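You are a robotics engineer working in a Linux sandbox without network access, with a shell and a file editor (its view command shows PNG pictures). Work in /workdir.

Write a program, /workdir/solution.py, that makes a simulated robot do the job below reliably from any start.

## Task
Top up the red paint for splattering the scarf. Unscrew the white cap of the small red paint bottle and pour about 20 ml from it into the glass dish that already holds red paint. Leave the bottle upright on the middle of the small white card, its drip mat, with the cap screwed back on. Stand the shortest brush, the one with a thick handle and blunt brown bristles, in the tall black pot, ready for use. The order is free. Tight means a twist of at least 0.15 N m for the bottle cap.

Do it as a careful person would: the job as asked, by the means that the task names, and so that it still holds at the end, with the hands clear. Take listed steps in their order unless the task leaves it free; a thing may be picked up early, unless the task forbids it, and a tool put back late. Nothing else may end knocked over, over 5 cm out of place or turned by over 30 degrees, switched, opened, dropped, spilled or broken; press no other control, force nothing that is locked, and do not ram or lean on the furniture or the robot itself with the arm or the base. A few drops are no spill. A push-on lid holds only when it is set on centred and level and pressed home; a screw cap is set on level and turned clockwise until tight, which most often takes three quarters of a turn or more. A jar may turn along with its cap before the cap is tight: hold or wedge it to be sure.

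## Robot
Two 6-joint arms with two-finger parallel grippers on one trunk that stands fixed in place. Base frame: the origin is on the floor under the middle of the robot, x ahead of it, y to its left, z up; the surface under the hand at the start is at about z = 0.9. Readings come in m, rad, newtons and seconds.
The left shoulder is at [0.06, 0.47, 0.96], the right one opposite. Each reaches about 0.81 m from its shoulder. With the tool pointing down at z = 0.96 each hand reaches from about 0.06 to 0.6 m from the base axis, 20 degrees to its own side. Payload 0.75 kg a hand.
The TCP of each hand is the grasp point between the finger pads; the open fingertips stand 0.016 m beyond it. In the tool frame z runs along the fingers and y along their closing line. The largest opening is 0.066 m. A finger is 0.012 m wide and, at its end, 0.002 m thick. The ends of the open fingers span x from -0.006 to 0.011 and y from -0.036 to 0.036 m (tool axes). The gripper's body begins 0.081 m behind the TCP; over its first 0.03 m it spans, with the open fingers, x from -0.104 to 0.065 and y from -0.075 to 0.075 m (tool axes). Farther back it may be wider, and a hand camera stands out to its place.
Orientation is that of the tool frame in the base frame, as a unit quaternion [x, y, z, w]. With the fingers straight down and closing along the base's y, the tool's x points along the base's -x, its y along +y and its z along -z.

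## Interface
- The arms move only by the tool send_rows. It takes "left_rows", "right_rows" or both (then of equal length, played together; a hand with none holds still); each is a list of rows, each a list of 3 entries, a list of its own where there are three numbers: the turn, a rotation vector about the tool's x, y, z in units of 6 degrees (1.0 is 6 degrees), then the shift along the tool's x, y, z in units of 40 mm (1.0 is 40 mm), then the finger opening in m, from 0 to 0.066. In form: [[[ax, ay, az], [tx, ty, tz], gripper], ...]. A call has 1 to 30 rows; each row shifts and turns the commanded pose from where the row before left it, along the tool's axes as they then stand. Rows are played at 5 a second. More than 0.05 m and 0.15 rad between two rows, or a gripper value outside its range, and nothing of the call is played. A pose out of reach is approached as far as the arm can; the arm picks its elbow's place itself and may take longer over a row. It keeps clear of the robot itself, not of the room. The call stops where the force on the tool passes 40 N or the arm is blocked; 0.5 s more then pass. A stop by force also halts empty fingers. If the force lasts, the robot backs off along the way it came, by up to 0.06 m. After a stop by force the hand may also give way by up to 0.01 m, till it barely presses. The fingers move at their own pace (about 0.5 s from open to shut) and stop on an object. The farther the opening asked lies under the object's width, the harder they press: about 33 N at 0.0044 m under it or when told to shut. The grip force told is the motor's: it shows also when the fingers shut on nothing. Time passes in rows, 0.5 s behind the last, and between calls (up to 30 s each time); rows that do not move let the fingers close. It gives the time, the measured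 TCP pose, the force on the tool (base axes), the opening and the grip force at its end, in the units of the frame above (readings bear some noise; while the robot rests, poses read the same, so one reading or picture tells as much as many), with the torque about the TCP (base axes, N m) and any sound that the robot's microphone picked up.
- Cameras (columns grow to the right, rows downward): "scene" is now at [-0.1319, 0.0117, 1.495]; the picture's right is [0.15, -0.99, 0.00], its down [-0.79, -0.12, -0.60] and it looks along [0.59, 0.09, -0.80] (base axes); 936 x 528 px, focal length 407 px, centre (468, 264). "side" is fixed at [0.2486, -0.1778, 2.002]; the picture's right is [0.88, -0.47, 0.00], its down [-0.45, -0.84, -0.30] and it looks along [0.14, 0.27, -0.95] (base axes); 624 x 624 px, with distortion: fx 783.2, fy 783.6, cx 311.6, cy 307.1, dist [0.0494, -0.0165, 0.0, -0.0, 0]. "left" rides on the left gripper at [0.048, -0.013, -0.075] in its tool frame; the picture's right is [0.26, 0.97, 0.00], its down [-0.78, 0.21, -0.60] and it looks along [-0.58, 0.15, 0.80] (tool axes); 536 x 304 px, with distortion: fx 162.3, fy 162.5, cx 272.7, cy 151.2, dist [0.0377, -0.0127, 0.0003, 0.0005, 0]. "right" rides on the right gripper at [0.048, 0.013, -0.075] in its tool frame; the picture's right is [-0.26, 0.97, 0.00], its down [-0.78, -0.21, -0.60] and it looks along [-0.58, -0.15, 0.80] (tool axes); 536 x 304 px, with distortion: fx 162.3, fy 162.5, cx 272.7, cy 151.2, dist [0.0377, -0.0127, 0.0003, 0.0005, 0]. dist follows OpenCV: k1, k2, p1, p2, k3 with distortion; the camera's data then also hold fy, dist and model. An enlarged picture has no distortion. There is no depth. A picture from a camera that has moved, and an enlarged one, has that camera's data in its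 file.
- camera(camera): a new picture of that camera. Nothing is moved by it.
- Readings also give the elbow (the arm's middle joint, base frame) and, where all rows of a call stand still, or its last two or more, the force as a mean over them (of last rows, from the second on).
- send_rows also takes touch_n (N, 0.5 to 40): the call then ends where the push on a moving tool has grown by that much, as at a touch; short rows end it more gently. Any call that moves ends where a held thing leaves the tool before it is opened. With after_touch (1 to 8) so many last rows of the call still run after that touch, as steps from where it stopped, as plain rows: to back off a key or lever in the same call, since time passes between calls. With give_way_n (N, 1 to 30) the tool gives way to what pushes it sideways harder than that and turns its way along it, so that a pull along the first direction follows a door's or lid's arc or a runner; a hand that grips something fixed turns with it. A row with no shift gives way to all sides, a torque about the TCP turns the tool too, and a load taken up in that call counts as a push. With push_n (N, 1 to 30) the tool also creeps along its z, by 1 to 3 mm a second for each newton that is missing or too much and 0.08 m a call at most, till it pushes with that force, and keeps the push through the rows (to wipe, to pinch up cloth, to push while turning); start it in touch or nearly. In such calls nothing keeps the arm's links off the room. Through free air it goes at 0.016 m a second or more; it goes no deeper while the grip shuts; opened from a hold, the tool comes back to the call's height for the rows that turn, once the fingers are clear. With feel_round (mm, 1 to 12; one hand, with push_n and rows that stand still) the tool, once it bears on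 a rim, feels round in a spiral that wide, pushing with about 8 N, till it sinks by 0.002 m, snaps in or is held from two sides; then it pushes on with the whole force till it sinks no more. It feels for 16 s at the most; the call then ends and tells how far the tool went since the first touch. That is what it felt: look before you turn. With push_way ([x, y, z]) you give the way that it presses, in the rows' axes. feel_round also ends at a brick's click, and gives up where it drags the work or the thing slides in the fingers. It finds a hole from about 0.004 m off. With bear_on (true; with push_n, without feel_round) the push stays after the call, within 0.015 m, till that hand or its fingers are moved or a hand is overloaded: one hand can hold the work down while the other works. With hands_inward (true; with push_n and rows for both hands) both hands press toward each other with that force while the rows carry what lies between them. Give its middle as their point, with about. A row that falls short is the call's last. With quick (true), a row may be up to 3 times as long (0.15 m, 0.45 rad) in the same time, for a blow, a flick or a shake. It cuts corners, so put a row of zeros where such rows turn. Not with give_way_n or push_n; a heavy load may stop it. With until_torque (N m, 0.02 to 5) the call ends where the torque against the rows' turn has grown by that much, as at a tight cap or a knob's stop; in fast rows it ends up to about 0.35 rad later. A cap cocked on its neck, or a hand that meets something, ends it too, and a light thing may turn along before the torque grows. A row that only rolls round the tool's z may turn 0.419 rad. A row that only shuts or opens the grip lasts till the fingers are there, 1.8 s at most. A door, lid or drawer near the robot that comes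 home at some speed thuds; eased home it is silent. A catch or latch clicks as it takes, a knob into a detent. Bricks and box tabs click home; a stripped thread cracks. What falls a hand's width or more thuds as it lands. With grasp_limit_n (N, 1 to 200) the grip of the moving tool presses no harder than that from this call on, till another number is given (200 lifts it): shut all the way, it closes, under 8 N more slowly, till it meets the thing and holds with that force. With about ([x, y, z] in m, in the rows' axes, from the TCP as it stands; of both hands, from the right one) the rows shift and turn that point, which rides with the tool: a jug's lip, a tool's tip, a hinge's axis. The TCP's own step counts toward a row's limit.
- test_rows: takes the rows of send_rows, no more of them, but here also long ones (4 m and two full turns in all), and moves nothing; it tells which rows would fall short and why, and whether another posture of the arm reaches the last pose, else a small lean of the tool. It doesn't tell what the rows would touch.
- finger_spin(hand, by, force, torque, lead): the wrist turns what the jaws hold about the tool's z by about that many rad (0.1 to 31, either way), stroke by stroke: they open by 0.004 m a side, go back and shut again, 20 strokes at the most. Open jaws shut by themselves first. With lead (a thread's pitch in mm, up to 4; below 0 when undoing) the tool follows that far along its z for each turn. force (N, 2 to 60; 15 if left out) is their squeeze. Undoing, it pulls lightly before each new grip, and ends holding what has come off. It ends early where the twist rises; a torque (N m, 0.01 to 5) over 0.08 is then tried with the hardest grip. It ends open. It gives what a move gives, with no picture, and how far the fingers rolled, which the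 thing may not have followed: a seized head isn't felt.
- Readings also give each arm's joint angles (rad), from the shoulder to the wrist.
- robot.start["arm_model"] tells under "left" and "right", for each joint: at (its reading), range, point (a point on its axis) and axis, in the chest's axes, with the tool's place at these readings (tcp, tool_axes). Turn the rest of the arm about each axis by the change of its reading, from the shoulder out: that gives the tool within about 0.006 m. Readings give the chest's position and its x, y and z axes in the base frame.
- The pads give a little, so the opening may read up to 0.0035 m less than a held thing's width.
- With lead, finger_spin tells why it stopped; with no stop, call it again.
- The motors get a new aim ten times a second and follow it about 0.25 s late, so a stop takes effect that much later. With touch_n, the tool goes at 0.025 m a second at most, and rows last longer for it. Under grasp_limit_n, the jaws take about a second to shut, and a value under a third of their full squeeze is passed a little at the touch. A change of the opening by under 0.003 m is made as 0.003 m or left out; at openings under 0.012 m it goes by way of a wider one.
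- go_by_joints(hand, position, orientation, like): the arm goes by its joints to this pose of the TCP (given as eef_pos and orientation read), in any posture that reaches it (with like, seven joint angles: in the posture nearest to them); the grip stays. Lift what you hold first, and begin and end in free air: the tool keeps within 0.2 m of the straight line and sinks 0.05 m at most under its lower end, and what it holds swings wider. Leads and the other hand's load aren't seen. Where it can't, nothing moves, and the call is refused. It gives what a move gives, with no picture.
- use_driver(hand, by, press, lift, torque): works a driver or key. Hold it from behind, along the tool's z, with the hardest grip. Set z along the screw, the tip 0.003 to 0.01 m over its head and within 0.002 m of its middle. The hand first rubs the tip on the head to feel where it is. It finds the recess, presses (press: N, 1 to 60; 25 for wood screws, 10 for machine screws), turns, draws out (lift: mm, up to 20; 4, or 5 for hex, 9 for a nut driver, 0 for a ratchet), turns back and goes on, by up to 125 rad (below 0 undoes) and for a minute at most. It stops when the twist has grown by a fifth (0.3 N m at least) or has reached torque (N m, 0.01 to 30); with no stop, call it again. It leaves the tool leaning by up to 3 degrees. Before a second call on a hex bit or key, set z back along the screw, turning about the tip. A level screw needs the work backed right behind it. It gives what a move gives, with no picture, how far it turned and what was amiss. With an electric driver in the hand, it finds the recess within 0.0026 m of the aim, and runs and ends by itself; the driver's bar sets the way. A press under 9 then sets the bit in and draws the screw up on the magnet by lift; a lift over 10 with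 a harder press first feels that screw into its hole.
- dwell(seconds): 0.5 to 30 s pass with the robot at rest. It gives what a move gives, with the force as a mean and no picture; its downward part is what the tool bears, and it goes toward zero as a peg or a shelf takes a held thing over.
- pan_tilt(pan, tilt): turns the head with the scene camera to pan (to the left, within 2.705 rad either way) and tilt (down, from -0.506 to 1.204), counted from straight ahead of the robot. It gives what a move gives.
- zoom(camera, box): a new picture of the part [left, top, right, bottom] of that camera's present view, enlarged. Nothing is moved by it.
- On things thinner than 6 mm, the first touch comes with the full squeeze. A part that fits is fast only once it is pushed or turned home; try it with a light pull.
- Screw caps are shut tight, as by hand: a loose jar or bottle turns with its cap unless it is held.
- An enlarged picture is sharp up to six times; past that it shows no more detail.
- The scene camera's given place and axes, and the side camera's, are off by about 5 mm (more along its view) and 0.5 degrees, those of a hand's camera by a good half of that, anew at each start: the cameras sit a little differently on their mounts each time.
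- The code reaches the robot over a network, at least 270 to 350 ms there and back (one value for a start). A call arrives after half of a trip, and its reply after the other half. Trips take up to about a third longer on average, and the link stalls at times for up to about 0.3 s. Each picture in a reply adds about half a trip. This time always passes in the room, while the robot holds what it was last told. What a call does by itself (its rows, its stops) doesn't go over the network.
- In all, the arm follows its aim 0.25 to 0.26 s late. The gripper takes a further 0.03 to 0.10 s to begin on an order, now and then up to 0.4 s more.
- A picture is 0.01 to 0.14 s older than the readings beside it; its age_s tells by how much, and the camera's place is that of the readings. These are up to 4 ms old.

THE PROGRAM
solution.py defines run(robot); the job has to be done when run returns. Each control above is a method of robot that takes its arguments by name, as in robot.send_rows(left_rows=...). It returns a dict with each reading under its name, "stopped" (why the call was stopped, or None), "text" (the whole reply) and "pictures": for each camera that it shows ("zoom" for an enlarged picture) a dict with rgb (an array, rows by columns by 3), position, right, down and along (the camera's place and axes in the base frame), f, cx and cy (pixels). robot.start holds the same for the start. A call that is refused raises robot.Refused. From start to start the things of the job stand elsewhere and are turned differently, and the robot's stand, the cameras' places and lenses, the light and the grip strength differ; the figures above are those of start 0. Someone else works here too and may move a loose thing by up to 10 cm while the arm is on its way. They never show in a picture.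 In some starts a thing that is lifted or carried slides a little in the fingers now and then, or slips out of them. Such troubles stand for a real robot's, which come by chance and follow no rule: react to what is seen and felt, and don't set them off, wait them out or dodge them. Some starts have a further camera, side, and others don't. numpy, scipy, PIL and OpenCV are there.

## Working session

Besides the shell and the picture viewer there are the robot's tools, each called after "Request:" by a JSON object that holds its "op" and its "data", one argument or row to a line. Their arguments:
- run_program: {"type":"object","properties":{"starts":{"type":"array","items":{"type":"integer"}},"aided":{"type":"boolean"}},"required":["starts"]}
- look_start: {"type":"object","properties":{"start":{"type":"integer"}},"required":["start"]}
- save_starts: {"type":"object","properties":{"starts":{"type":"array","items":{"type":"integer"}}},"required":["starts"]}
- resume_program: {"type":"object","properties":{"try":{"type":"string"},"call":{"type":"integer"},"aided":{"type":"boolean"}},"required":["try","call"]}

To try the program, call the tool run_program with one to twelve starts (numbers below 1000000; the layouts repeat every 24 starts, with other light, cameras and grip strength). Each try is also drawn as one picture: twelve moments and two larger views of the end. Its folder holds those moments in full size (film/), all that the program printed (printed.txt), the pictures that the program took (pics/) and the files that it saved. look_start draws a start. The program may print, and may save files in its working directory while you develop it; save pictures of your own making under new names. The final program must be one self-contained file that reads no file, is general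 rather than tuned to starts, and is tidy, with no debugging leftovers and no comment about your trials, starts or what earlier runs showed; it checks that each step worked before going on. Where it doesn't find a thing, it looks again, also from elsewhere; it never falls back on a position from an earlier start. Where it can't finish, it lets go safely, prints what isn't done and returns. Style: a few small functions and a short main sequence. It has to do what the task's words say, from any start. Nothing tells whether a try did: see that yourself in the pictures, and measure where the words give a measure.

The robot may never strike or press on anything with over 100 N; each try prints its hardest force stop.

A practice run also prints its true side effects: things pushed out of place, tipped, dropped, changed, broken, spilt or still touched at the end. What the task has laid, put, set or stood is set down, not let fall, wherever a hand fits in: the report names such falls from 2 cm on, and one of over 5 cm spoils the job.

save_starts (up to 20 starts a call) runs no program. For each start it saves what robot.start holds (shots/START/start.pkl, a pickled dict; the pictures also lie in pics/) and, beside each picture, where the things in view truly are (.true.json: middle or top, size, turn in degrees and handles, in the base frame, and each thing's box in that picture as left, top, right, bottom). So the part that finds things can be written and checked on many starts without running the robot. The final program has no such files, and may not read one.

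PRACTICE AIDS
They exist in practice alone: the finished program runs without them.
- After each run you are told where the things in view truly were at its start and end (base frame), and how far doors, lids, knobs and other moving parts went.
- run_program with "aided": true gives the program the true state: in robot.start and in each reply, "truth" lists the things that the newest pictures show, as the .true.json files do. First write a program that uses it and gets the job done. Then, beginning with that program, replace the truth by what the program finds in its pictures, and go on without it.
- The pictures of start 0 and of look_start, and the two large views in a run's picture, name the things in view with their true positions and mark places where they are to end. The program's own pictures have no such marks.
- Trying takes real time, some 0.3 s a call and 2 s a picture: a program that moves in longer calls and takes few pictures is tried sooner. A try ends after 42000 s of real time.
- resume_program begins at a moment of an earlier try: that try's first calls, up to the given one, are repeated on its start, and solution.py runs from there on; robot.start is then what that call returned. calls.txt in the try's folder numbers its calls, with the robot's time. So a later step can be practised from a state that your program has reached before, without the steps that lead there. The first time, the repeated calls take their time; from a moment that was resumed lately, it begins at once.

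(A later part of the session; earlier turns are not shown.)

```bash
cd /workdir && cat src/e_cell.py src/f_moves.py
```

```text
# ---------------------------------------------------------------- the work place

CYLINDERS = {"pot": (0.041, 0.126), "dish": (0.035, 0.037), "bottle": (0.018, 0.1), "cap": (0.016, 0.022)}
LANDMARKS = ("card", "pot", "dish", "bottle")
CLUTTER_HEIGHT = 0.17
HEAD_SPREAD = np.array([0.005, 0.005, 0.008, 0.012, 0.012, 0.012])
ARM_SPREAD = np.r_[np.array([1, 0.5, 0.5, 2.5, 2, 3]) * DEG, np.array([6, 3, 3, 2, 2, 3.5]) * MM, [0.25 * DEG] * 3]


class Cell:
    """The robot and what it knows about the table."""

    def __init__(self, robot):
        self.robot, self.rng = robot, np.random.default_rng(1)
        self.left, self.right = self.arms = Arm(robot, "left"), Arm(robot, "right")
        self.left.twin, self.right.twin = self.right, self.left
        self.head = np.zeros(6)
        self.places, self.clutter = {"table edge": shift(0.15, 0, TABLE)}, NOTHING
        self.camera, self.loose = None, ["table edge", *LANDMARKS, "brush"]
        self.hold, self.uncapped, self.first_level, self.tilt = None, False, None, 70 * DEG

    def looks(self, name):
        """The name of the shape that a thing has just now."""
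        return "body" if name == "bottle" and self.uncapped else name

    def aim_head(self, pan=0.0, tilt=0.75):
        self.robot.pan_tilt(pan=pan, tilt=tilt)
        self.camera = View(self.robot.camera(camera="scene")["pictures"]["scene"])

    def block(self, view):
        view.blockers = carry(inv(view.pose), np.vstack([arm.balls(loaded=False) for arm in self.arms])) + [0, 0, 0, 2 * MM]
        return view

    def zoom(self, point, radius):
        """An enlarged scene picture of what lies within the radius of a point."""
        self.camera.pose = self.camera.read @ motion(self.head)
        middle = self.camera.project(np.array(point, float))
        half = self.camera.f * radius / np.linalg.norm(point - self.camera.pose[:3, 3])
        half = np.minimum(max(half, 45) * np.array([1.77, 1]), self.camera.size / 2)
        middle = np.clip(middle, half, self.camera.size - half)
        box = np.r_[middle - half, middle + half].round().astype(int).tolist()
        view = View(self.robot.zoom(camera="scene", box=box)["pictures"]["zoom"])
        view.pose = view.read @ motion(self.head)
        return self.block(view)

    def overview(self):
        return self.zoom([0.47, -0.03, TABLE], 0.33)

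    def snapshot(self, arm):
        """A picture from a hand's camera."""
        arm.wait()
        view = View(self.robot.camera(camera=arm.hand)["pictures"][arm.hand])
        view.pose = arm.camera_pose(arm.q, view.read, arm.error)
        self.block(view)
        view.blockers = view.blockers[view.blockers[:, 2] > view.blockers[:, 3] + 5 * MM]
        return view

    def near_edge(self, inset, y):
        edge = self.places["table edge"]
        return shift(*(edge @ shift(inset, y - edge[1, 3]))[:3, 3])

    def obstacles(self, without=()):
        """The table and the things on it as upright cylinders."""
        found = [[*(self.places["table edge"] @ shift(100))[:2, 3], 100, TABLE - 0.02 * ("table" in without)]]
        for name, place in self.places.items():
            if name in CYLINDERS and name not in without:
                found.append([*place[:2, 3], CYLINDERS[name][0], TABLE + CYLINDERS[name][1]])
            elif name == "brush" and name not in without:
                found.extend([x, y, 0.009, z] for x, y, z in apply(place, grid(np.linspace(-68, 68, 9), 0, 16)))
        if "brush" not in self.loose:
            found.append([*self.places["pot"][:2, 3], 0.05, TABLE + 0.15])
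        return np.vstack([found, NOTHING if "clutter" in without else self.clutter])

    def room(self, arm, without=(), **shape):
        """A function that tells the arm's clearance from everything else at given joint angles."""
        cylinders, others = self.obstacles(without), arm.twin.balls()

        def clearance(q):
            spheres = arm.balls(q, **shape)
            return min(gaps(spheres, cylinders).min(), ball_gap(spheres, others))
        return clearance

    def route(self, arm, goal, without=(), margin=0.025):
        """Joint angles, a row apart, on a free way to the goal: direct, or else by raised or random postures."""
        clearance = self.room(arm, without)

        def leg(a, b):
            n = int(np.ceil(max(abs(b - a) @ [0.7, 0.7, 0.45, 0.15, 0.2, 0] / 0.04, abs(b - a).sum() / 0.13, 1)))
            return list(np.linspace(a, b, n + 1)[1:])

        def raised(q):
            return q + self.rng.normal([0, -0.2, -0.1, 0, 0, 0], [0.15, 0.25, 0.25, 0.3, 0.3, 0.3])
        ends = [(arm.pose_at(q)[:3, 3], clearance(q)) for q in (arm.q, goal)]

        def free(q):
            point = arm.pose_at(q)[:3, 3]
            need = min(margin, *(max(gap, 0) * 0.8 + 0.1 * np.linalg.norm(point - end) - 2 * MM for end, gap in ends))
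            return (q > JOINT_LOW).all() and (q < JOINT_HIGH).all() and q[2] > 0.4 and point[0] > 0.1 and clearance(q) > need
        for attempt in range(300):
            vias = [[], [raised((arm.q + goal) / 2)], [raised(arm.q), raised(goal)]][attempt and 1 + attempt % 2]
            stops = [arm.q, *vias, goal]
            path = [q for a, b in zip(stops, stops[1:]) for q in leg(a, b)]
            if all(free(q) for q in vias + path[::4] + path):
                return path
        raise Trouble(f"the {arm.hand} arm finds no free way")

    def travel(self, arm, goal, without=()):
        """Take the arm to the joint angles through free air."""
        arm.play(self.route(arm, goal, without))

    def park(self, *arms):
        for arm in arms or self.arms:
            goal = min(arm.postures(tool_pose([0.25, -0.5 * SIGN[arm.hand], 1.16], 0, np.pi / 2)), key=lambda q: abs(q[3]))
            if abs(goal - arm.q).max() > 0.15:
                self.travel(arm, goal)


# ---------------------------------------------------------------- finding things

def fit_poses(views, things, reach):
    """Fit things, each (outline, guess, spread, pivot), to pictures of which the first has the trusted camera.

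    Gives their poses and the edges' support for each.
    """
    n = len(things)
    spread = np.concatenate([thing[2] for thing in things] + [[0.002] * 3 + [0.015] * 3] * (len(views) - 1))

    def pose(i, x):
        _, guess, _, pivot = things[i]
        return guess @ pivot @ motion(x[6 * i:]) @ inv(pivot)

    def camera(k, x):
        return views[k].pose @ motion(x[6 * (n + k - 1):]) if k else views[0].pose
    sightings = [(view, things[i][0], lambda x, i=i, k=k: inv(camera(k, x)) @ pose(i, x))
                 for i in range(n) for k, view in enumerate(views)]
    x, roll = np.zeros(len(spread)), min(max(spread[3:6]), 8 * DEG)
    for share in (1, 0.4):
        matches = [m for sighting in sightings for m in overlay_matches([sighting], x, reach * share, roll * share)]
        x = refine(sightings, solve(matches, x, spread, 2), spread, (7, 4, 2.5, 2))
    sketch(sightings, x)  #D
    return [pose(i, x) for i in range(n)], [support(sightings[i * len(views):][:len(views)], x) for i in range(n)]


def fit_on_table(view, name, guess, reach=40):
    """The pose of a thing that rests on the table, from one picture, and the edges' support."""
    spread = [0.02, 0.02, 1e-6, 1e-6, 1e-6, 0.2 if name in YAWS else 1e-6]
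    (pose,), (held,) = fit_poses([view], [(OUTLINES[name], guess, spread, np.eye(4))], reach)
    return pose, held


def close_up(cell, name, place):
    return cell.zoom(place[:3, 3] + UP * CYLINDERS.get(name, (0, 0))[1] / 2, 0.095)


def search(cell, view, maps, name, enlarge):
    """The pose of a thing in a picture, found by its colours and confirmed by its outline, or None."""
    found, best, seen = None, 0.33, None
    for guess, score in candidates(view, maps, cell.looks(name)):
        if score > best:
            if enlarge and (seen is None or apart(guess, seen) > 0.03):
                seen, view = guess, close_up(cell, name, guess)
            place, held = fit_on_table(view, cell.looks(name), guess)
            if score * held > best:
                found, best = place, score * held
    log("search", name, best, found if found is None else found[:2, 3])  #D
    return found


def find_clutter(cell, view, maps):
    """Whatever else stands on the table, as tall thin cylinders."""
    known = [np.c_[np.tile([x, y], (5, 1)), np.linspace(TABLE, top, 5), [radius + 0.015] * 5]
             for x, y, radius, top in cell.obstacles(["clutter"])[1:]]
    view.blockers = np.vstack([view.blockers, carry(inv(view.pose), np.vstack(known))])
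    points = apply(inv(view.pose), WORK_AREA)
    odd = sample(np.maximum(maps["bare"], maps["white"]), view.pixels(points)) < 0.4
    odd &= view.inside(view.pixels(points)) & (apply(inv(cell.places["table edge"]), WORK_AREA)[:, 0] > 0.02)
    odd[odd] = ~view.hidden(points[odd] * 1.1)
    odd = odd.reshape(-1, len(np.unique(WORK_AREA[:, 0]))).astype(np.uint8)
    odd = cv2.erode(odd, np.ones((4, 4), np.uint8))[::3, ::3] > 0
    spots = WORK_AREA.reshape(-1, len(np.unique(WORK_AREA[:, 0])), 3)[::3, ::3][odd]
    return np.c_[spots[:, :2], np.tile([0.012, TABLE + CLUTTER_HEIGHT], (len(spots), 1))]


def viewpoints(cell):
    """Pictures of the table, each with whether it can be enlarged: from the head, the head turned, and the free hands."""
    yield cell.overview(), True
    try:
        for pan, tilt in ((0.3, 0.9), (-0.3, 0.6)):
            cell.aim_head(pan, tilt)
            yield cell.overview(), True
    finally:
        cell.aim_head()
    for arm in cell.arms:
        if arm.grip:
            for q in arm.postures(tool_pose([0.38, -0.13 * SIGN[arm.hand], 1.17], 0, np.pi / 2, np.pi / 2 * SIGN[arm.hand]))[:1]:
                cell.travel(arm, q)
                view = cell.snapshot(arm)
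                cell.park(arm)
                yield view, False


def survey(cell, *names):
    """Find the things anew, from as many viewpoints as it takes."""
    missing, first = list(names), None
    with closing(viewpoints(cell)) as views:
        for view, enlarge in views:
            maps = colour_maps(view)
            first = first or (view, maps)
            for name in list(missing):
                place = search(cell, view, maps, name, enlarge)
                if place is not None:
                    cell.places[name] = place
                    missing.remove(name)
            if not missing:
                return first
    raise Trouble(f"the {missing[0]} was not found")


def survey_all(cell):
    """With the arms out of the way, find everything that stands or lies on the table."""
    cell.park()
    cell.clutter = find_clutter(cell, *survey(cell, *cell.loose))


# ---------------------------------------------------------------- calibration

def lookouts(cell, arm, count):
    """Well spread postures high over the table from which the hand's camera sees the landmarks."""
    camera = View(cell.robot.start["pictures"][arm.hand])
    mount = inv(Arm(cell.robot, arm.hand).read) @ camera.read
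    camera.blockers = carry(inv(mount), hand_balls(OPEN)[:2 * len(FINGER)]) + [0, 0, 0, 8 * MM]
    marks = np.array([cell.places[name][:3, 3] for name in LANDMARKS])
    good = []
    for _ in range(20000):
        point = cell.rng.uniform([0.2, -0.3, 1.06], [0.5, 0.3, 1.2])
        heading, pitch, roll = cell.rng.uniform([-0.7, 0.3, -3], [0.7, 1.7, 3])
        T = tool_pose(point, bearing(arm.hand, point) + heading, pitch, roll)
        seen = apply(inv(T @ mount), marks)
        shows = (seen[:, 2] > 0) & camera.inside(camera.pixels(seen), 60) & ~camera.hidden(seen)
        if shows[0] and shows.sum() >= 3 and seen[0, 2] < 0.33 and apply(T, GRIPPER_BODY[:, :3])[:, 2].min() > 1.08:
            good += [q for q in arm.postures(T) if q[4] > 0.25 and abs(q[3]) < 1.4 and q[2] > 0.9]
        if len(good) >= 40:
            break
    good, chosen = np.array(good), []
    for _ in range(min(count, len(good))):
        spacing = cdist(good * [1, 1, 1, 1, 1, 0.5], np.array(chosen or [good.mean(0)]) * [1, 1, 1, 1, 1, 0.5]).min(1)
        chosen.append(good[spacing.argmax()])
    return sorted(chosen, key=lambda q: q[5])


def adjust(cell, zooms, shots):
    """Fit the errors of the head and the arms and the landmarks' places to all pictures at once."""
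    first = {name: 36 + 3 * i for i, name in enumerate(LANDMARKS)}
    spread = np.r_[HEAD_SPREAD, ARM_SPREAD, ARM_SPREAD, [0.05, 0.05, 0.1], [0.05, 0.05, 1e-6] * 3]
    x = np.r_[cell.head, cell.left.error, cell.right.error, np.zeros(12)]

    def place(name, x):
        dx, dy, yaw = x[first[name]:][:3]
        return cell.places[name] @ shift(dx, dy) @ turn(2, yaw)

    def sighting(view, name, camera):
        return view, OUTLINES[name], lambda x: inv(camera(x)) @ place(name, x)
    sightings = [sighting(view, name, lambda x, view=view: view.read @ motion(x[:6])) for name, view in zooms.items()]
    matches = edge_matches(sightings, x, 4)
    for arm, q, view in shots:
        at = 6 + 15 * cell.arms.index(arm)
        rough = [sighting(view, name, lambda x, view=view: view.read @ motion(x[:6])) for name in zooms]
        seen = [sighting(view, name, lambda x, a=arm, q=q, view=view, at=at: a.camera_pose(q, view.read, x[at:at + 15]))
                for name in zooms]
        alone = [(view, outline, lambda y, pose=pose: pose(np.r_[y, x[6:]])) for _, outline, pose in rough]
        loose, y = np.array([0.008] * 3 + [0.04] * 3), np.zeros(6)
        y = refine(alone, solve(overlay_matches(alone, y, 50, 7 * DEG), y, loose * [0.3, 0.3, 0.3, 1, 1, 1], 2), loose)
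        if support(alone, y) > 0.35:
            matches += [(view, s[2], *m[2:]) for s, m in zip(seen, edge_matches(alone, y, 3))]
            sightings += seen
    for noise in (10, 3, 1):
        x = solve(matches, x, spread, noise)
    x = refine(sightings, x, spread, (6, 4, 2.5, 2))
    cell.head, cell.left.error, cell.right.error = x[:6], x[6:21], x[21:36]
    fit = support(sightings, x)
    for name in zooms:
        cell.places[name] = place(name, x)
    return fit


def calibrate(cell):
    zooms = {name: close_up(cell, name, cell.places[name]) for name in LANDMARKS}
    adjust(cell, zooms, [])
    shots = []
    for arm in cell.arms:
        for q in lookouts(cell, arm, 6):
            cell.travel(arm, q)
            view = cell.snapshot(arm)
            shots.append((arm, arm.q, view))
        cell.park(arm)
    return adjust(cell, zooms, shots)


def prepare(cell):
    """Find the things and calibrate the cameras and the arms on them, again if one was moved meanwhile."""
    cell.park()
    cell.aim_head()
    survey_all(cell)
    fit = calibrate(cell)
    before = dict(cell.places)
    survey_all(cell)
    log("calibrated", fit, [apart(before[name], cell.places[name]) / MM for name in LANDMARKS])  #D
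    if fit < 0.6 or max(apart(before[name], cell.places[name]) for name in LANDMARKS) > 0.005:
        raise Trouble("the calibration does not agree with the pictures")


# ---------------------------------------------------------------- choosing poses, picking and placing

AMPLE, LIFT = 0.03, 0.035
NO_WAY = (0, None, None)


def first_item(plan):
    return plan[0]


def ease(q):
    """How far a posture is from stretch, a straight wrist and the joints' ends, on the scale of a clearance."""
    ends = min((q - JOINT_LOW).min(), (JOINT_HIGH - q).min())
    return AMPLE * min((q[2] - 0.55) / 0.5, (abs(q[4]) - 0.12) / 0.35, (ends - 0.03) / 0.3)


def merit(values):
    """A worst-case score, with the mean as a tie-breaker."""
    values = np.minimum(values, AMPLE)
    return values.min() + 0.2 * values.mean() * (values.min() > 0)


def best_way(cell, arm, ways, without=(), start=None, **shape):
    """Of several ways (lists of poses) the roomiest one: its score, itself and the joint angles at its start."""
    clearance, best = cell.room(arm, without, **shape), NO_WAY
    for way in ways:
        for q in [start] if start is not None else [q for q in arm.postures(way[0]) if abs(q[3]) < 1.9]:
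            path = arm.follow([T for a, b in zip(way, way[1:]) for T in between(a, b, 0.03, 0.2)], q)
            if path is None:
                continue
            eases = [ease(p) for p in [q] + path]
            if merit(eases + [AMPLE] * len(eases)) > best[0]:
                score = merit(eases + [clearance(p) for p in [q] + path]) * (1 - 0.03 * abs(q[3]) - 0.01 * abs(q[5]))
                best = max(best, (score, way, q), key=first_item)
    return best


def require(plan, what):
    if plan[0] <= 0:
        raise Trouble(f"there is no room to {what}")
    return plan[1:]


def look_at(cell, arm, name):
    """Make sure with a hand's camera that a thing is about where it is thought to be, and note its exact place."""
    place, held = fit_on_table(cell.snapshot(arm), cell.looks(name), cell.places[name], 30)
    log("look", name, twist(inv(cell.places[name]) @ place) / MM, held)  #D
    if held < 0.45 or apart(place, cell.places[name]) > 0.012:
        raise Trouble(f"the {name} is not where it was")
    cell.places[name] = place


def grasp(cell, arm, name, way, q, opening, force=200):
    """Go to the start of the way, steer to its second pose by the hand's camera and grasp the thing there."""
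    grip = inv(cell.places[name]) @ way[1]
    arm.open(opening)
    cell.travel(arm, q)
    look_at(cell, arm, name)
    arm.line(behind(cell.places[name] @ grip, 0.035), tolerance=2 * MM)
    look_at(cell, arm, name)
    arm.line(cell.places[name] @ grip, 0.005, MM)
    in_hand = inv(arm.pose) @ cell.places[name]
    arm.shut(name, force)
    log("grasp", name, arm.hand, arm.opening, cell.robot.last[arm.hand + "_grip_force"])  #D
    arm.in_hand = in_hand @ shift(*-in_hand[1, :3] * in_hand[1, 3])


def base_height(view, bottle):
    """Where along the bottle's supposed axis its red body truly begins."""
    heights = np.arange(-40, 24, 0.5)
    red = redness(view, apply(bottle, grid(0, 0, heights))[:, None] + circle(5, 0, 6)).mean(1)
    steps = [red[i:i + 10].mean() - red[i - 16:i].mean() for i in range(16, len(red) - 10)]
    log("base", heights[16 + np.argmax(steps)], max(steps))  #D
    return heights[16 + np.argmax(steps)] * MM if max(steps) > 0.3 else 0


def follow_slide(cell, arm):
    """See anew where the held thing sits in the hand. It can only have slid along the finger pads."""
    views = [cell.snapshot(arm), cell.zoom(arm.pose[:3, 3], 0.09)]
    arm.check_hold()
    dump(arm, views)  #D
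    if arm.holds == "body":
        arm.in_hand = arm.in_hand @ shift(z=base_height(views[0], arm.thing))
    spread, best = [0.008, 0.0005, 0.008, 0.005, 0.15, 0.005], (0, None)
    for swing in np.array([0, 14, -14, 28, -28]) * DEG:
        guess = turn(1, swing) @ arm.in_hand
        (pose,), (held,) = fit_poses(views, [(OUTLINES[arm.holds], arm.pose @ guess, spread, inv(guess))], 30)
        best = max(best, (held - 0.1 * abs(swing), inv(arm.pose) @ pose), key=first_item)
        if best[0] > 0.7:
            break
    log("held", arm.holds, best[1] is not None and twist(best[1] @ inv(arm.in_hand)) / MM, best[0], truth_in_hand(arm))  #D
    if best[0] < 0.4:
        raise Trouble(f"the {arm.holds} in the {arm.hand} hand cannot be made out")
    arm.in_hand = best[1]


def pick_up(cell, arm, name, way, q, opening, force=200):
    grasp(cell, arm, name, way, q, opening, force)
    arm.holds = name
    arm.line(above(arm.pose, LIFT), tolerance=0.01)
    follow_slide(cell, arm)


def let_go(arm):
    arm.open()
    arm.line(behind(arm.pose, 0.07), 0.007, 0.01)


def put_down(cell, arm, place, look=True):
    """Carry the held thing to a place on the table and set it down. A round thing is turned as suits the arm."""
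    name = arm.holds
    yaws = [0] if name in YAWS else np.arange(0, 360, 15) * DEG

    def tool_at(place):
        T = arm.tool_for(place)
        fingers = carry(T, hand_balls(arm.opening))
        return above(T, max(-2 * MM, TABLE - (fingers[:, 2] - fingers[:, 3]).min()))
    ways = [[above(T, LIFT), T] for T in (tool_at(place @ turn(2, yaw)) for yaw in yaws)]
    way, q = require(best_way(cell, arm, ways, [name, "table"]), f"put the {name} down")
    place = upright(way[1] @ arm.in_hand, place)
    cell.travel(arm, q, [name])
    if look:
        follow_slide(cell, arm)
    arm.line(above(tool_at(place), 0.025), tolerance=3 * MM)
    arm.sink(tool_at(place))
    cell.places[name] = place
    let_go(arm)
```

```bash
cd /workdir && cat src/g_brush.py src/h_bottle.py
```

```text
# ---------------------------------------------------------------- the brush

FERRULE, HANDLE_END, BRUSH_OPENING = 0.045, -0.0735, 0.032
POT_FLOOR, POT_WALL = 0.007, np.c_[circle(38, 0, 48)[:, :2], np.tile([0.0025, 0.125], (48, 1))]


def brush_grip(along, slant, roll):
    """The tool in the lying brush's frame, slanted towards the handle, its fingertips just clear of the table."""
    T = tool_pose([along, 0, 0.007], np.pi, slant * DEG, roll) @ shift(-0.004)
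    finger = carry(T, FINGER)
    return T @ shift(z=((finger[:, 2] - finger[:, 3]).min() - MM) / np.sin(slant * DEG))


def stands_in_pot(grip):
    """For each lean the lowest pose in the pot's frame at which the hand can let go, and how far the brush then sinks."""
    found = []
    for lean in np.arange(-10, 25, 8) * DEG:
        fits = []
        for offset in np.arange(-24, 25, 4) * MM:
            for drop in np.arange(2, 30, 2) * MM:
                height = POT_FLOOR + drop + (FERRULE - HANDLE_END) * np.cos(lean)
                pose = shift(offset, 0, height) @ turn(1, lean - np.pi / 2) @ shift(-FERRULE, 0, -0.007)
                if gaps(carry(pose, SHAPES["brush"]), POT_WALL).min() < 6 * MM:
                    break
                room = gaps(carry(pose @ grip, hand_balls(BRUSH_OPENING)), POT_WALL).min()
                if room > 4 * MM:
                    fits.append((drop - 0.1 * room - HANDLE_END * (np.cos(lean) - np.cos(27 * DEG)), pose))
                    break
        found += sorted(fits, key=first_item)[:1]
    return found


def plan_stand(cell, arm, grip):
    """The best way to lower the brush into the pot when it is held by this grip."""
    pot, plans = cell.places["pot"][:3, 3], [NO_WAY]
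    for sink, pose in stands_in_pot(grip):
        ends = [shift(*pot) @ turn(2, bearing(arm.hand, pot) + off) @ pose @ grip for off in np.arange(-60, 61, 15) * DEG]
        ways = [[above(T, 0.14), T] for T in ends]
        score, way, q = best_way(cell, arm, ways, ["pot", "brush"], opening=BRUSH_OPENING, loaded=False)
        plans.append((score * np.interp(sink, [0.012, 0.022, 0.04], [1, 0.5, 0.1]), way, q))
    return max(plans, key=first_item)


def plan_take(cell, arm, grip, place):
    T = place @ grip
    return best_way(cell, arm, [[behind(T, 0.07), T, above(T, LIFT)]], ["brush", "table"], opening=BRUSH_OPENING)


def best_take(cell, stands, place):
    """The best (score, arm, grip) by which a brush that lies at the place gets into the pot."""
    best = NO_WAY
    for score, arm, grip in sorted(stands, key=first_item, reverse=True):
        if score > best[0]:
            best = max(best, (min(score, plan_take(cell, arm, grip, place)[0]), arm, grip), key=first_item)
    return best


def plan_relay(cell, stands):
    """The best (score, arm, grip, place) by which to lay the brush handier on the table first."""
    grips = [brush_grip(along, slant, roll) for along in (0.035, -0.015) for slant in (70, 90, 110) for roll in (0, np.pi)]
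    takes = [(plan_take(cell, arm, grip, cell.places["brush"])[0], arm, grip) for arm in cell.arms for grip in grips]
    best = NO_WAY
    others = np.vstack([cell.obstacles(["brush"])[1:], [*cell.places["card"][:2, 3], 0.065, TABLE + 0.02]])
    for y, yaw in product(np.arange(-0.3, 0.16, 0.05), np.arange(0, 360, 30) * DEG):
        place = cell.near_edge(0.045 + 0.045 * abs(np.cos(yaw)), y) @ turn(2, yaw)
        free = 2 * gaps(carry(place, SHAPES["brush"]), others).min()
        onward = min(free, best_take(cell, [s for s in stands if s[0] > best[0]], place)[0]) if free > best[0] else 0
        if onward > best[0]:
            score, arm, grip = best_take(cell, takes, place)
            best = max(best, (min(score, onward) - 0.01 * apart(place, cell.places["brush"]), arm, grip, place), key=first_item)
    return best


def pick_brush(cell, arm, grip):
    way, q = require(plan_take(cell, arm, grip, cell.places["brush"]), "take the brush")
    pick_up(cell, arm, "brush", way, q, BRUSH_OPENING)


def lower_into_pot(cell, arm):
    """Carry the brush over the pot, see that both are as planned, and stand it inside on its handle."""
    for _ in range(3):
        way, q = require(plan_stand(cell, arm, inv(arm.in_hand)), "stand the brush in the pot")
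        cell.travel(arm, q, ["brush"])
        in_pot = inv(cell.places["pot"]) @ way[1] @ arm.in_hand
        follow_slide(cell, arm)
        survey(cell, "pot")
        goal = arm.tool_for(cell.places["pot"] @ in_pot)
        if np.linalg.norm((goal - way[1])[:3, 3]) < 0.008 and angle_between(goal[:3, 2], way[1][:3, 2]) < 5 * DEG:
            arm.line(above(goal, 0.14), tolerance=3 * MM)
            arm.line(above(goal, 0.03), tolerance=2 * MM)
            arm.line(goal, 0.004, 1.5 * MM)
            arm.open()
            arm.line(above(behind(arm.pose, 0.04), 0.04), 0.006, 0.01)
            return
    raise Trouble("the brush could not be brought over the pot")


def brush_in_pot(cell):
    """Whether something bright stands in the pot's dark mouth."""
    cell.park()
    survey(cell, "pot")
    view = close_up(cell, "pot", cell.places["pot"])
    mouth = apply(cell.places["pot"], np.vstack([circle(radius, 125, 90) for radius in range(2, 33)]))
    light = sample(view.lab, view.project(mouth))[:, 0]
    log("in pot", np.percentile(light, [10, 50, 90, 96, 98, 99]))  #D
    return np.percentile(light, 98) > np.median(light) + 45


def bring_brush(cell):
    """Take the brush from the table to the pot. Where it lies awkwardly, it is first laid handier."""
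    grips = [brush_grip(FERRULE, slant, roll) for slant in (55, 66, 78, 90) for roll in (0, np.pi)]
    for may_relay in (True, False):
        survey_all(cell)
        stands = [(plan_stand(cell, arm, grip)[0], arm, grip) for arm in cell.arms for grip in grips]
        direct = best_take(cell, stands, cell.places["brush"])
        relay = plan_relay(cell, stands) if may_relay and direct[0] < 0.02 else NO_WAY
        log("brush plans", direct[0], relay[0])  #D
        if relay[0] < 1.2 * direct[0] + 1e-6:
            break
        _, arm, grip, place = relay
        pick_brush(cell, arm, grip)
        put_down(cell, arm, place)
    arm, grip = require(direct, "bring the brush to the pot")
    pick_brush(cell, arm, grip)
    lower_into_pot(cell, arm)


def stand_brush(cell):
    """Stand the brush in the pot, bristles up."""
    if not brush_in_pot(cell):
        bring_brush(cell)
        if not brush_in_pot(cell):
            raise Trouble("the brush is not in the pot")
    cell.loose.remove("brush")
    del cell.places["brush"]
# ---------------------------------------------------------------- carrying and holding the bottle

CAP_GRIP, BODY_GRIP, CAP_OPENING = 0.09, 0.04, 0.054


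def plan_cap_grip(cell, arm, place, pitch, roll):
    """The best way to reach the cap of a bottle standing at the place and to lift it."""
    point = place[:3, 3] + UP * CAP_GRIP
    grips = [tool_pose(point, bearing(arm.hand, point) + off, pitch, roll) for off in np.arange(-60, 61, 15) * DEG]
    ways = [[behind(T, 0.07), T, above(T, LIFT)] for T in grips]
    return best_way(cell, arm, ways, ["bottle"], opening=CAP_OPENING, loaded=False)


def plan_carry(cell, target):
    """The best (score, arm, way, joints) by which to take the bottle by its cap so that it can be stood at the target."""
    plans = []
    for arm, pitch, roll in product(cell.arms, np.array([80, 65, 50, 35]) * DEG, (0, np.pi)):
        take, put = (plan_cap_grip(cell, arm, place, pitch, roll) for place in (cell.places["bottle"], target))
        plans.append((min(take[0], put[0]) * (1 + 0.1 * pitch), arm, *take[1:]))
    return max(plans, key=first_item)


def carry_bottle(cell, target):
    """Take the closed bottle by its cap and stand it at the target."""
    arm, way, q = require(plan_carry(cell, target), "carry the bottle")
    pick_up(cell, arm, "bottle", way, q, CAP_OPENING, 20)
    put_down(cell, arm, target)
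    survey_all(cell)


def plan_hold(cell, place):
    """The best way for the left hand to the body of a bottle at the place, if the right one can turn its cap there."""
    grips = [tool_pose(place[:3, 3] + UP * BODY_GRIP, heading, 0.03) for heading in np.arange(-20, 11, 10) * DEG]
    score, way, q = best_way(cell, cell.left, [[behind(T, 0.06), T] for T in grips], ["bottle"], opening=OPEN)
    top = tool_pose(place[:3, 3] + UP * CAP_GRIP, 0, np.pi / 2)
    spin = best_way(cell, cell.right, [[above(top, 0.08), top]], ["bottle"], opening=OPEN)[0]
    swept = gaps(np.array([[*top[:3, 3] + UP * 0.1, 0.125]]), cell.obstacles(["bottle"])[1:]).min()
    return min(score, spin, swept) + 0.3 * min(score, spin), way, q


def work_spot(cell):
    """A free spot near the table's edge, where both hands can get at the bottle."""
    spots = [cell.near_edge(0.04, y) for y in np.arange(-0.2, 0.06, 0.02)]
    others = cell.obstacles(["bottle"])[1:]
    return max(spots, key=lambda spot: min(plan_hold(cell, spot)[0], gaps(carry(spot, BOTTLE_BALLS), others).min()))


def hold_bottle(cell):
    """Bring the bottle to the work spot and take its body in the left hand."""
    survey_all(cell)
    spot = work_spot(cell)
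    if not cell.uncapped and plan_hold(cell, cell.places["bottle"])[0] < 0.6 * plan_hold(cell, spot)[0]:
        carry_bottle(cell, spot)
    way, q = require(plan_hold(cell, cell.places["bottle"]), "hold the bottle")
    grasp(cell, cell.left, "bottle", way, q, OPEN)
    cell.left.holds, cell.hold = "body", cell.left.pose


def stand_held_bottle(cell):
    """Stand the bottle that the left hand holds upright on the work spot, without letting go."""
    arm = cell.left
    if apart(arm.pose, cell.hold) > 0.015 or (arm.pose - cell.hold)[2, 3] > 0.01:
        arm.line(above(cell.hold, POUR_LIFT), 0.015, 0.01)
        with suppress(Trouble):
            follow_slide(cell, arm)
        goal = arm.tool_for(upright(arm.thing, cell.places["bottle"]))
        arm.line(above(goal, 0.022), tolerance=3 * MM)
        arm.sink(above(goal, -0.006))
    arm.check_hold()


def regrip_bottle(cell):
    """Stand the bottle down, take it afresh at the first height, and see where it stands."""
    arm = cell.left
    stand_held_bottle(cell)
    guess = upright(arm.thing, shift(*arm.thing[:2, 3], TABLE))
    arm.open()
    arm.line(shift(*(arm.pose - cell.hold)[:2, 3]) @ cell.hold, 0.004, 1.5 * MM)
    arm.shut("body")
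    place, held = fit_on_table(cell.zoom(guess[:3, 3] + UP * 0.07, 0.06), cell.looks("bottle"), guess)
    log("regrip", (place - guess)[:2, 3] / MM, held, truth("paint bottle"))  #D
    cell.places["bottle"] = place if held > 0.45 and apart(place, guess) < 0.012 else guess
    arm.holds, arm.in_hand, cell.hold = "body", inv(arm.pose) @ cell.places["bottle"], arm.pose


def place_bottle(cell):
    """Stand the bottle on the middle of the card and see that it is there."""
    survey_all(cell)
    if apart(cell.places["bottle"], cell.places["card"]) > 0.006:
        carry_bottle(cell, cell.places["card"])
    log("on card", apart(cell.places["bottle"], cell.places["card"]) / MM)  #D
    if apart(cell.places["bottle"], cell.places["card"]) > 0.006:
        raise Trouble("the bottle is not on the middle of the card")
```

```bash
cd /workdir && cat src/i_cap.py src/j_pour.py src/k_main.py
```

```text
# ---------------------------------------------------------------- the cap

SEAT, CAP_MIDDLE = shift(z=0.0769), shift(z=0.008)
THREAD_PITCH, STROKE_END, TIGHT = 0.0033, 2.65, 0.22


def straight_down(arm, point, roll):
    """The joint angles at which the tool points down at the point, with the last joint at this angle, or None."""
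    found = [q for spin in (0, np.pi) for q in arm.postures(tool_pose(point, spin, np.pi / 2)) if abs(q[3]) < 1.5]
    return np.r_[found[0][:5], roll] if found else None


def over_bottle(cell, height, roll):
    q = straight_down(cell.right, cell.places["bottle"][:3, 3] + UP * (CAP_GRIP + height), roll)
    if q is None:
        raise Trouble("the right hand cannot get over the bottle")
    return q


def regrip_cap(arm, angle):
    """Let go of the cap, roll back to the angle and take hold again."""
    arm.open(0.042)
    arm.roll(angle, rate=0.25)
    arm.shut("cap")


def unscrew(arm):
    while arm.q[5] > 0.2 - STROKE_END:
        before = arm.q[5]
        if arm.roll(-STROKE_END, THREAD_PITCH) or arm.q[5] > before - 0.1:
            raise Trouble("the cap does not turn")


def cap_gap(cell):
    """See by all three cameras where the bottle and the cap are in the hands. Gives the cap's height over its seat."""
    left, right = cell.arms
    views = [cell.snapshot(left), cell.snapshot(right), cell.zoom(left.pose[:3, 3] + UP * 0.06, 0.05)][::-1]
    left.check_hold()
    right.check_hold("cap")
    spread, pivots = [0.004, 0.004, 0.004, 0.03, 0.03, 1e-6], (SEAT @ CAP_MIDDLE, CAP_MIDDLE)
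    poses, held = fit_poses(views, [(OUTLINES["body"], left.thing, spread, pivots[0]),
                                    (OUTLINES["cap"], right.thing, spread, pivots[1])], 16)
    log("pair", held, (poses[1] @ pivots[1] - poses[0] @ pivots[0])[:3, 3] / MM, poses[0][:3, 2], poses[1][:3, 2], poses[0][2, 3])  #D
    if min(held) < 0.45:
        raise Trouble("the cap and the bottle's neck cannot be made out")
    for arm, pose, pivot in zip(cell.arms, poses, pivots):
        arm.in_hand = inv(arm.pose) @ upright(pose, pose @ pivot) @ inv(pivot)
    return (right.thing - left.thing @ SEAT)[2, 3]


def lift_cap(cell):
    """Try the cap with a short pull and, if the bottle stays behind, lift it off. Tells whether it came."""
    left, right = cell.arms
    start, level = right.pose, left.pose[2, 3]
    right.in_hand = inv(start) @ above(left.thing @ SEAT, THREAD_PITCH)
    right.line(above(start, 0.01), 0.003, 0.004)
    log("pull", (left.pose[2, 3] - level) / MM, (right.pose - start)[2, 3] / MM)  #D
    if (right.pose - start)[2, 3] - (left.pose[2, 3] - level) < 0.005:
        right.line(start, 0.003, 2 * MM)
        return False
    right.line(above(start, 0.032), 0.005, 2 * MM)
    right.holds, cell.uncapped = "cap", True
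    if cap_gap(cell) < 0.02:
        raise Trouble("the cap is not clear of the neck")
    return True


def take_cap_off(cell):
    """Grasp the cap of the held bottle and turn it till it comes off."""
    arm = cell.right
    q = over_bottle(cell, 0.07, STROKE_END)
    grasp(cell, arm, "bottle", [arm.pose_at(q), above(arm.pose_at(q), -0.07)], q, CAP_OPENING)
    unscrew(arm)
    for angle in (0, STROKE_END, STROKE_END):
        regrip_cap(arm, angle)
        unscrew(arm)
        if lift_cap(cell):
            return
    raise Trouble("the cap does not come off")


def raise_cap(cell):
    """Lift the held cap straight up till it is well above the bottle's neck."""
    cell.right.line(above(cell.right.pose, TABLE + 0.127 - cell.right.thing[2, 3]), 0.006, 0.01)


def plan_cap_spot(cell):
    """The way down to a free part of the table, out of the bottle's way, and the joint angles at its top."""
    arm, plans = cell.right, [NO_WAY]
    for x, y in product((0.06, 0.1), (0.2, 0.25, 0.3, 0.35, 0.4)):
        q = straight_down(arm, cell.near_edge(x, cell.hold[1, 3] - y)[:3, 3] + UP * 0.13, -STROKE_END)
        if q is not None:
            score, way, _ = best_way(cell, arm, [[arm.pose_at(q), above(arm.pose_at(q), -0.1)]], ["table"], q)
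            plans.append((score * (1 + 0.2 * y), way, q))
    return require(max(plans, key=first_item), "take the cap aside")


def hold_cap_aside(cell):
    """If the held cap is near the bottle, take it away and hold it low over the table."""
    if cell.right.holds == "cap" and apart(cell.right.pose, cell.hold) < 0.12:
        way, q = plan_cap_spot(cell)
        raise_cap(cell)
        cell.travel(cell.right, q, ["bottle"])
        cell.right.line(way[1])


def put_cap_down(cell):
    hold_cap_aside(cell)
    put_down(cell, cell.right, shift(*plan_cap_spot(cell)[0][1][:2, 3], TABLE))


def pick_cap_up(cell):
    """Find the cap on the table and take it from straight above."""
    cell.park(cell.right)
    survey(cell, "cap")
    grips = [tool_pose(cell.places["cap"][:3, 3] + UP * 0.018, spin, np.pi / 2) for spin in np.arange(0, 360, 30) * DEG]
    ways = [[behind(T, 0.07), T] for T in grips]
    way, q = require(best_way(cell, cell.right, ways, ["cap", "table"], opening=CAP_OPENING), "take the cap")
    pick_up(cell, cell.right, "cap", way, q, CAP_OPENING)
    del cell.places["cap"]


def hold_cap_square(cell):
    """Have the cap in the right hand, square and deep enough between the fingers, if need be by way of the table."""
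    arm = cell.right
    if arm.holds:
        follow_slide(cell, arm)
        if angle_between(arm.in_hand[:3, 2], -UP) > 7 * DEG or abs(arm.in_hand[0, 3]) > 0.007 or arm.in_hand[2, 3] > 0.024:
            put_cap_down(cell)
    if not arm.holds:
        pick_cap_up(cell)


def open_bottle(cell):
    """Leave the bottle open in the left hand."""
    if not cell.left.holds:
        hold_bottle(cell)
    if not cell.right.holds:
        cell.uncapped = redness(cell.overview(), apply(shift(*cell.left.thing[:3, 3]), grid(-9, [-3, 0, 3], [82, 86]))).mean() > 0.5
        if not cell.uncapped:
            take_cap_off(cell)


def set_cap_on(cell):
    """Lower the cap level onto the neck, centring it by sight on the way. Where it lands on the rim, begin again."""
    left, right = cell.arms

    def over_seat(gap):
        return right.tool_for(above(upright(right.thing, left.thing @ SEAT), gap))
    for _ in range(6):
        hold_cap_square(cell)
        raise_cap(cell)
        cell.travel(right, over_bottle(cell, 0.05, -STROKE_END), ["bottle"])
        right.line(over_seat(0.05), tolerance=2 * MM)
        for goal in (0.035, 0.025, 0.001):
            right.sink(over_seat(goal), 0.0013, 0.0065)
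            gap = cap_gap(cell)
        if gap < 0.006:
            right.holds, cell.uncapped = None, False
            return
        raise_cap(cell)
    raise Trouble("the cap does not go onto the neck")


def tighten(arm):
    """Turn the cap clockwise till it resists, and a little further. Gives the angle that it took."""
    turned = 0
    for _ in range(8):
        if arm.q[5] > STROKE_END - 0.2:
            regrip_cap(arm, 0.2 - STROKE_END)
        before = arm.q[5]
        stopped = arm.roll(STROKE_END, THREAD_PITCH, until_torque=TIGHT)
        turned += arm.q[5] - before
        if stopped:
            arm.roll(arm.q[5] + 0.2, rate=0.03)
        log("tighten", turned, arm.torque, bool(stopped))  #D
        if stopped and arm.torque > TIGHT:
            return turned
    raise Trouble("the cap does not get tight")


def close_bottle(cell):
    """Screw the cap back on. One that binds early is cocked, and one that stays high is not home."""
    open_bottle(cell)
    hold_cap_aside(cell)
    regrip_bottle(cell)
    set_cap_on(cell)
    if tighten(cell.right) < np.pi or cap_gap(cell) > 0.003:
        raise Trouble("the cap went on crooked")
    let_go(cell.right)
# ---------------------------------------------------------------- pouring

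LIP = shift(0.01, 0, 0.094)
DISH_RADIUS, WANTED, POUR_LIFT = 0.0313, 20.0, 0.066
ML_PER_M, ML_PER_DEGREE = np.pi * DISH_RADIUS**2 * 1e6, 2.5


def pour_pose(dish, heading, lean, tilt):
    """The bottle with its lip over the dish, its x axis along the heading, then tilted towards heading + lean."""
    height = np.interp(tilt / DEG, [0, 45, 60, 70, 80, 100], [160, 108, 84, 71, 63, 60]) * MM
    return shift(*dish[:3, 3]) @ turn(2, heading + lean) @ shift(-0.006, 0, height) @ turn(1, tilt) @ inv(LIP) @ turn(2, -lean)


def far_wall(view, dish, heights):
    """Points on the far side of the dish's inner wall, by height and direction."""
    away = np.arctan2(*(dish - view.pose)[1::-1, 3]) + np.linspace(-50, 50, 41) * DEG
    ring = DISH_RADIUS * np.stack([np.cos(away), np.sin(away), 0 * away], 1)
    return dish[:3, 3] + ring + heights[:, None, None] * UP


def paint_level(cell):
    """The height of the paint in the dish: the lowest edge that runs all along the far wall."""
    view = cell.zoom(cell.places["dish"][:3, 3] + UP * 0.02, 0.04)
    dish, held = fit_on_table(view, "dish", cell.places["dish"], 20)
    heights = np.arange(8, 33, 0.1) * MM
    wall = sample(view.lab, view.project(far_wall(view, dish, heights)))
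    edge = np.minimum(np.linalg.norm(wall[10:] - wall[:-10], axis=2), 15).mean(1)
    peaks = [i for i in range(8, len(edge) - 8) if edge[i] > 4.5 and edge[i] == edge[i - 8:i + 9].max()]
    log("level", held, [(heights[i + 5] / MM, edge[i]) for i in peaks])  #D
    if held < 0.55 or not peaks or apart(dish, cell.places["dish"]) > 0.004:
        raise Trouble("the paint in the dish cannot be seen where it was")
    near = slice(peaks[0] - 8, peaks[0] + 9)
    return np.average(heights[5:][near], weights=np.maximum(edge[near] - 0.6 * edge[peaks[0]], 0))


def hides_dish(cell, q):
    """Whether the left arm at these joint angles is between the head and the dish."""
    view = copy(cell.camera)
    view.blockers = carry(inv(view.pose), cell.left.balls(q)) + [0, 0, 0, 0.015]
    return view.hidden(apply(inv(view.pose) @ cell.places["dish"], circle(34, 30, 16))).any()


def plan_pour(cell):
    """The tool's pose for a tilt of the bottle over the dish, and an upright pose beside it that leaves the dish in view."""
    arm, dish = cell.left, cell.places["dish"]
    facing = turn(2, -np.arctan2(*arm.in_hand[2, 1::-1]))
    plans = []
    for heading, lean in product(np.arange(-60, 31, 15) * DEG, np.arange(-60, 61, 15) * DEG):
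        def tilted(tilt, heading=heading, lean=lean):
            return arm.tool_for(pour_pose(dish, heading, lean, tilt) @ facing)
        way = [arm.pose] + [tilted(tilt * DEG) for tilt in (0, 25, 45, 60, 80, 105)]
        plans.append((best_way(cell, arm, [way], ["bottle"], arm.q)[0] * (1 - 0.05 * abs(heading)), tilted))
    for score, tilted in sorted(plans, key=first_item, reverse=True)[:8]:
        sides = [shift(x, y) @ tilted(0) for y in (-0.1, 0.1, -0.14, 0.14, 0.18) for x in (-0.04, 0)]
        sides = [T for T in sides if not any(hides_dish(cell, q) for q in arm.postures(T))]
        aside, way, _ = best_way(cell, arm, [[arm.pose, T, tilted(0)] for T in sides], ["bottle"], arm.q)
        log("pour plan", score, aside, np.array(tilted.__defaults__) / DEG)  #D
        if min(score, aside) > 0.004:
            return tilted, way[1]
    raise Trouble("there is no room to pour")


def check_dish_below(cell):
    """Make sure by the left hand's camera that the paint is still under the bottle."""
    view = cell.snapshot(cell.left)
    view.blockers = np.vstack([view.blockers, carry(inv(view.pose) @ cell.left.thing, BOTTLE_BALLS + [0, 0, 0, 3 * MM])])
    paint = apply(cell.places["dish"], np.vstack([circle(radius, 18, 16) for radius in (8, 16, 24)]))
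    paint = paint[view.inside(view.project(paint)) & ~view.hidden(apply(inv(view.pose), paint))]
    cell.left.check_hold()
    log("dish below", len(paint), len(paint) and redness(view, paint).mean())  #D
    if len(paint) > 8 and redness(view, paint).mean() < 0.5:
        raise Trouble("the dish is not under the bottle")


def pour_portion(cell, tilted, aside):
    """Tilt the bottle a step further over the dish for a moment and bring it back upright beside it."""
    arm = cell.left
    try:
        arm.trace(between(arm.pose, tilted(0), 0.015, 0.06) + [tilted(a) for a in np.linspace(5, 60, 12) * DEG])
        check_dish_below(cell)
        angles = np.r_[np.linspace(60 * DEG, cell.tilt - 11 * DEG, 6)[1:], cell.tilt - np.array([8, 5, 3, 1.5, 0.5, 0]) * DEG]
        arm.trace([tilted(a) for a in angles])
        arm.wait(1.5)
        log("tilt", cell.tilt / DEG, twist(inv(tilted(cell.tilt)) @ arm.pose) / MM, truth("paint bottle"))  #D
    finally:
        angles = np.linspace(angle_between(arm.thing[:3, 2], UP), 0, 16)[1:]
        arm.trace([tilted(a) for a in angles] + between(tilted(0), aside, 0.015, 0.06))


def pour_portions(cell):
    """Pour at growing tilts, reading the dish's level in between. Tells whether enough is in, not if the bottle has slid."""
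    arm = cell.left
    arm.line(above(cell.hold, POUR_LIFT), 0.015, 0.01)
    survey(cell, "dish")
    tilted, aside = plan_pour(cell)
    arm.line(aside, 0.015, 0.01)
    while True:
        level = paint_level(cell)
        cell.first_level = cell.first_level or level
        missing = WANTED - (level - cell.first_level) * ML_PER_M
        log("poured", WANTED - missing)  #D
        if missing < 2:
            return True
        if cell.tilt > 115 * DEG:
            raise Trouble("the bottle gives no more paint")
        follow_slide(cell, arm)
        if inv(arm.in_hand)[2, 3] > BODY_GRIP + 0.011:
            return False
        cell.tilt += min((missing - 0.5) / ML_PER_DEGREE, 6) * DEG
        pour_portion(cell, tilted, aside)


def pour(cell):
    """Pour the wanted amount into the dish, taking the bottle afresh whenever it has slid in the fingers."""
    open_bottle(cell)
    hold_cap_aside(cell)
    for _ in range(10):
        if pour_portions(cell):
            return
        regrip_bottle(cell)
    raise Trouble("the bottle keeps sliding in the fingers")
# ---------------------------------------------------------------- the job

def withdraw(cell, arm):
    """Open an empty hand, draw it back from what it is near and park it."""
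    if not arm.grip or cell.room(arm)(arm.q) < 0.01:
        with suppress(Trouble):
            let_go(arm)
    cell.park(arm)


def recover(cell):
    """After a mishap, put a carried brush or bottle back and get empty hands out of the way."""
    for arm in cell.arms[::-1]:
        with suppress(Trouble):
            arm.wait()
            arm.check_hold()
        with suppress(Trouble):
            if arm.holds in cell.places:
                put_down(cell, arm, cell.places[arm.holds], look=False)
            if not arm.holds:
                withdraw(cell, arm)


def free_hands(cell):
    """Set down the cap, if it is still held, and the bottle, and take the hands away."""
    if cell.right.holds == "cap":
        put_cap_down(cell)
    withdraw(cell, cell.right)
    if cell.left.holds == "body":
        stand_held_bottle(cell)
    withdraw(cell, cell.left)


def attempt(cell, step, tries=4):
    """Do a step, recovering from mishaps in between. Tells whether it worked."""
    if skip(step):  #D
        return True  #D
    for _ in range(tries):
        try:
            save(cell, step)  #D
            step(cell)
            return True
        except (Trouble, cell.robot.Refused) as trouble:
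            print(f"{step.__name__}: {trouble}")
            recover(cell)
    return False


def run(robot):
    robot = Tap(robot)  #D
    cell = Cell(robot)
    cell = resumed(cell)  #D
    ready = attempt(cell, prepare)
    brush = ready and attempt(cell, stand_brush)
    opened = ready and attempt(cell, open_bottle)
    poured = opened and attempt(cell, pour)
    closed = opened and attempt(cell, close_bottle)
    clear = attempt(cell, free_hands)
    placed = ready and clear and (closed or not opened) and attempt(cell, place_bottle)
    results = {"standing the brush in the pot": brush, "pouring the paint": poured, "screwing the cap back on": closed,
               "standing the bottle on the card": placed, "taking the hands clear": clear}
    undone = [what for what, done in results.items() if not done]
    print("Not done: " + ", ".join(undone) if undone else "The job is done.")
```

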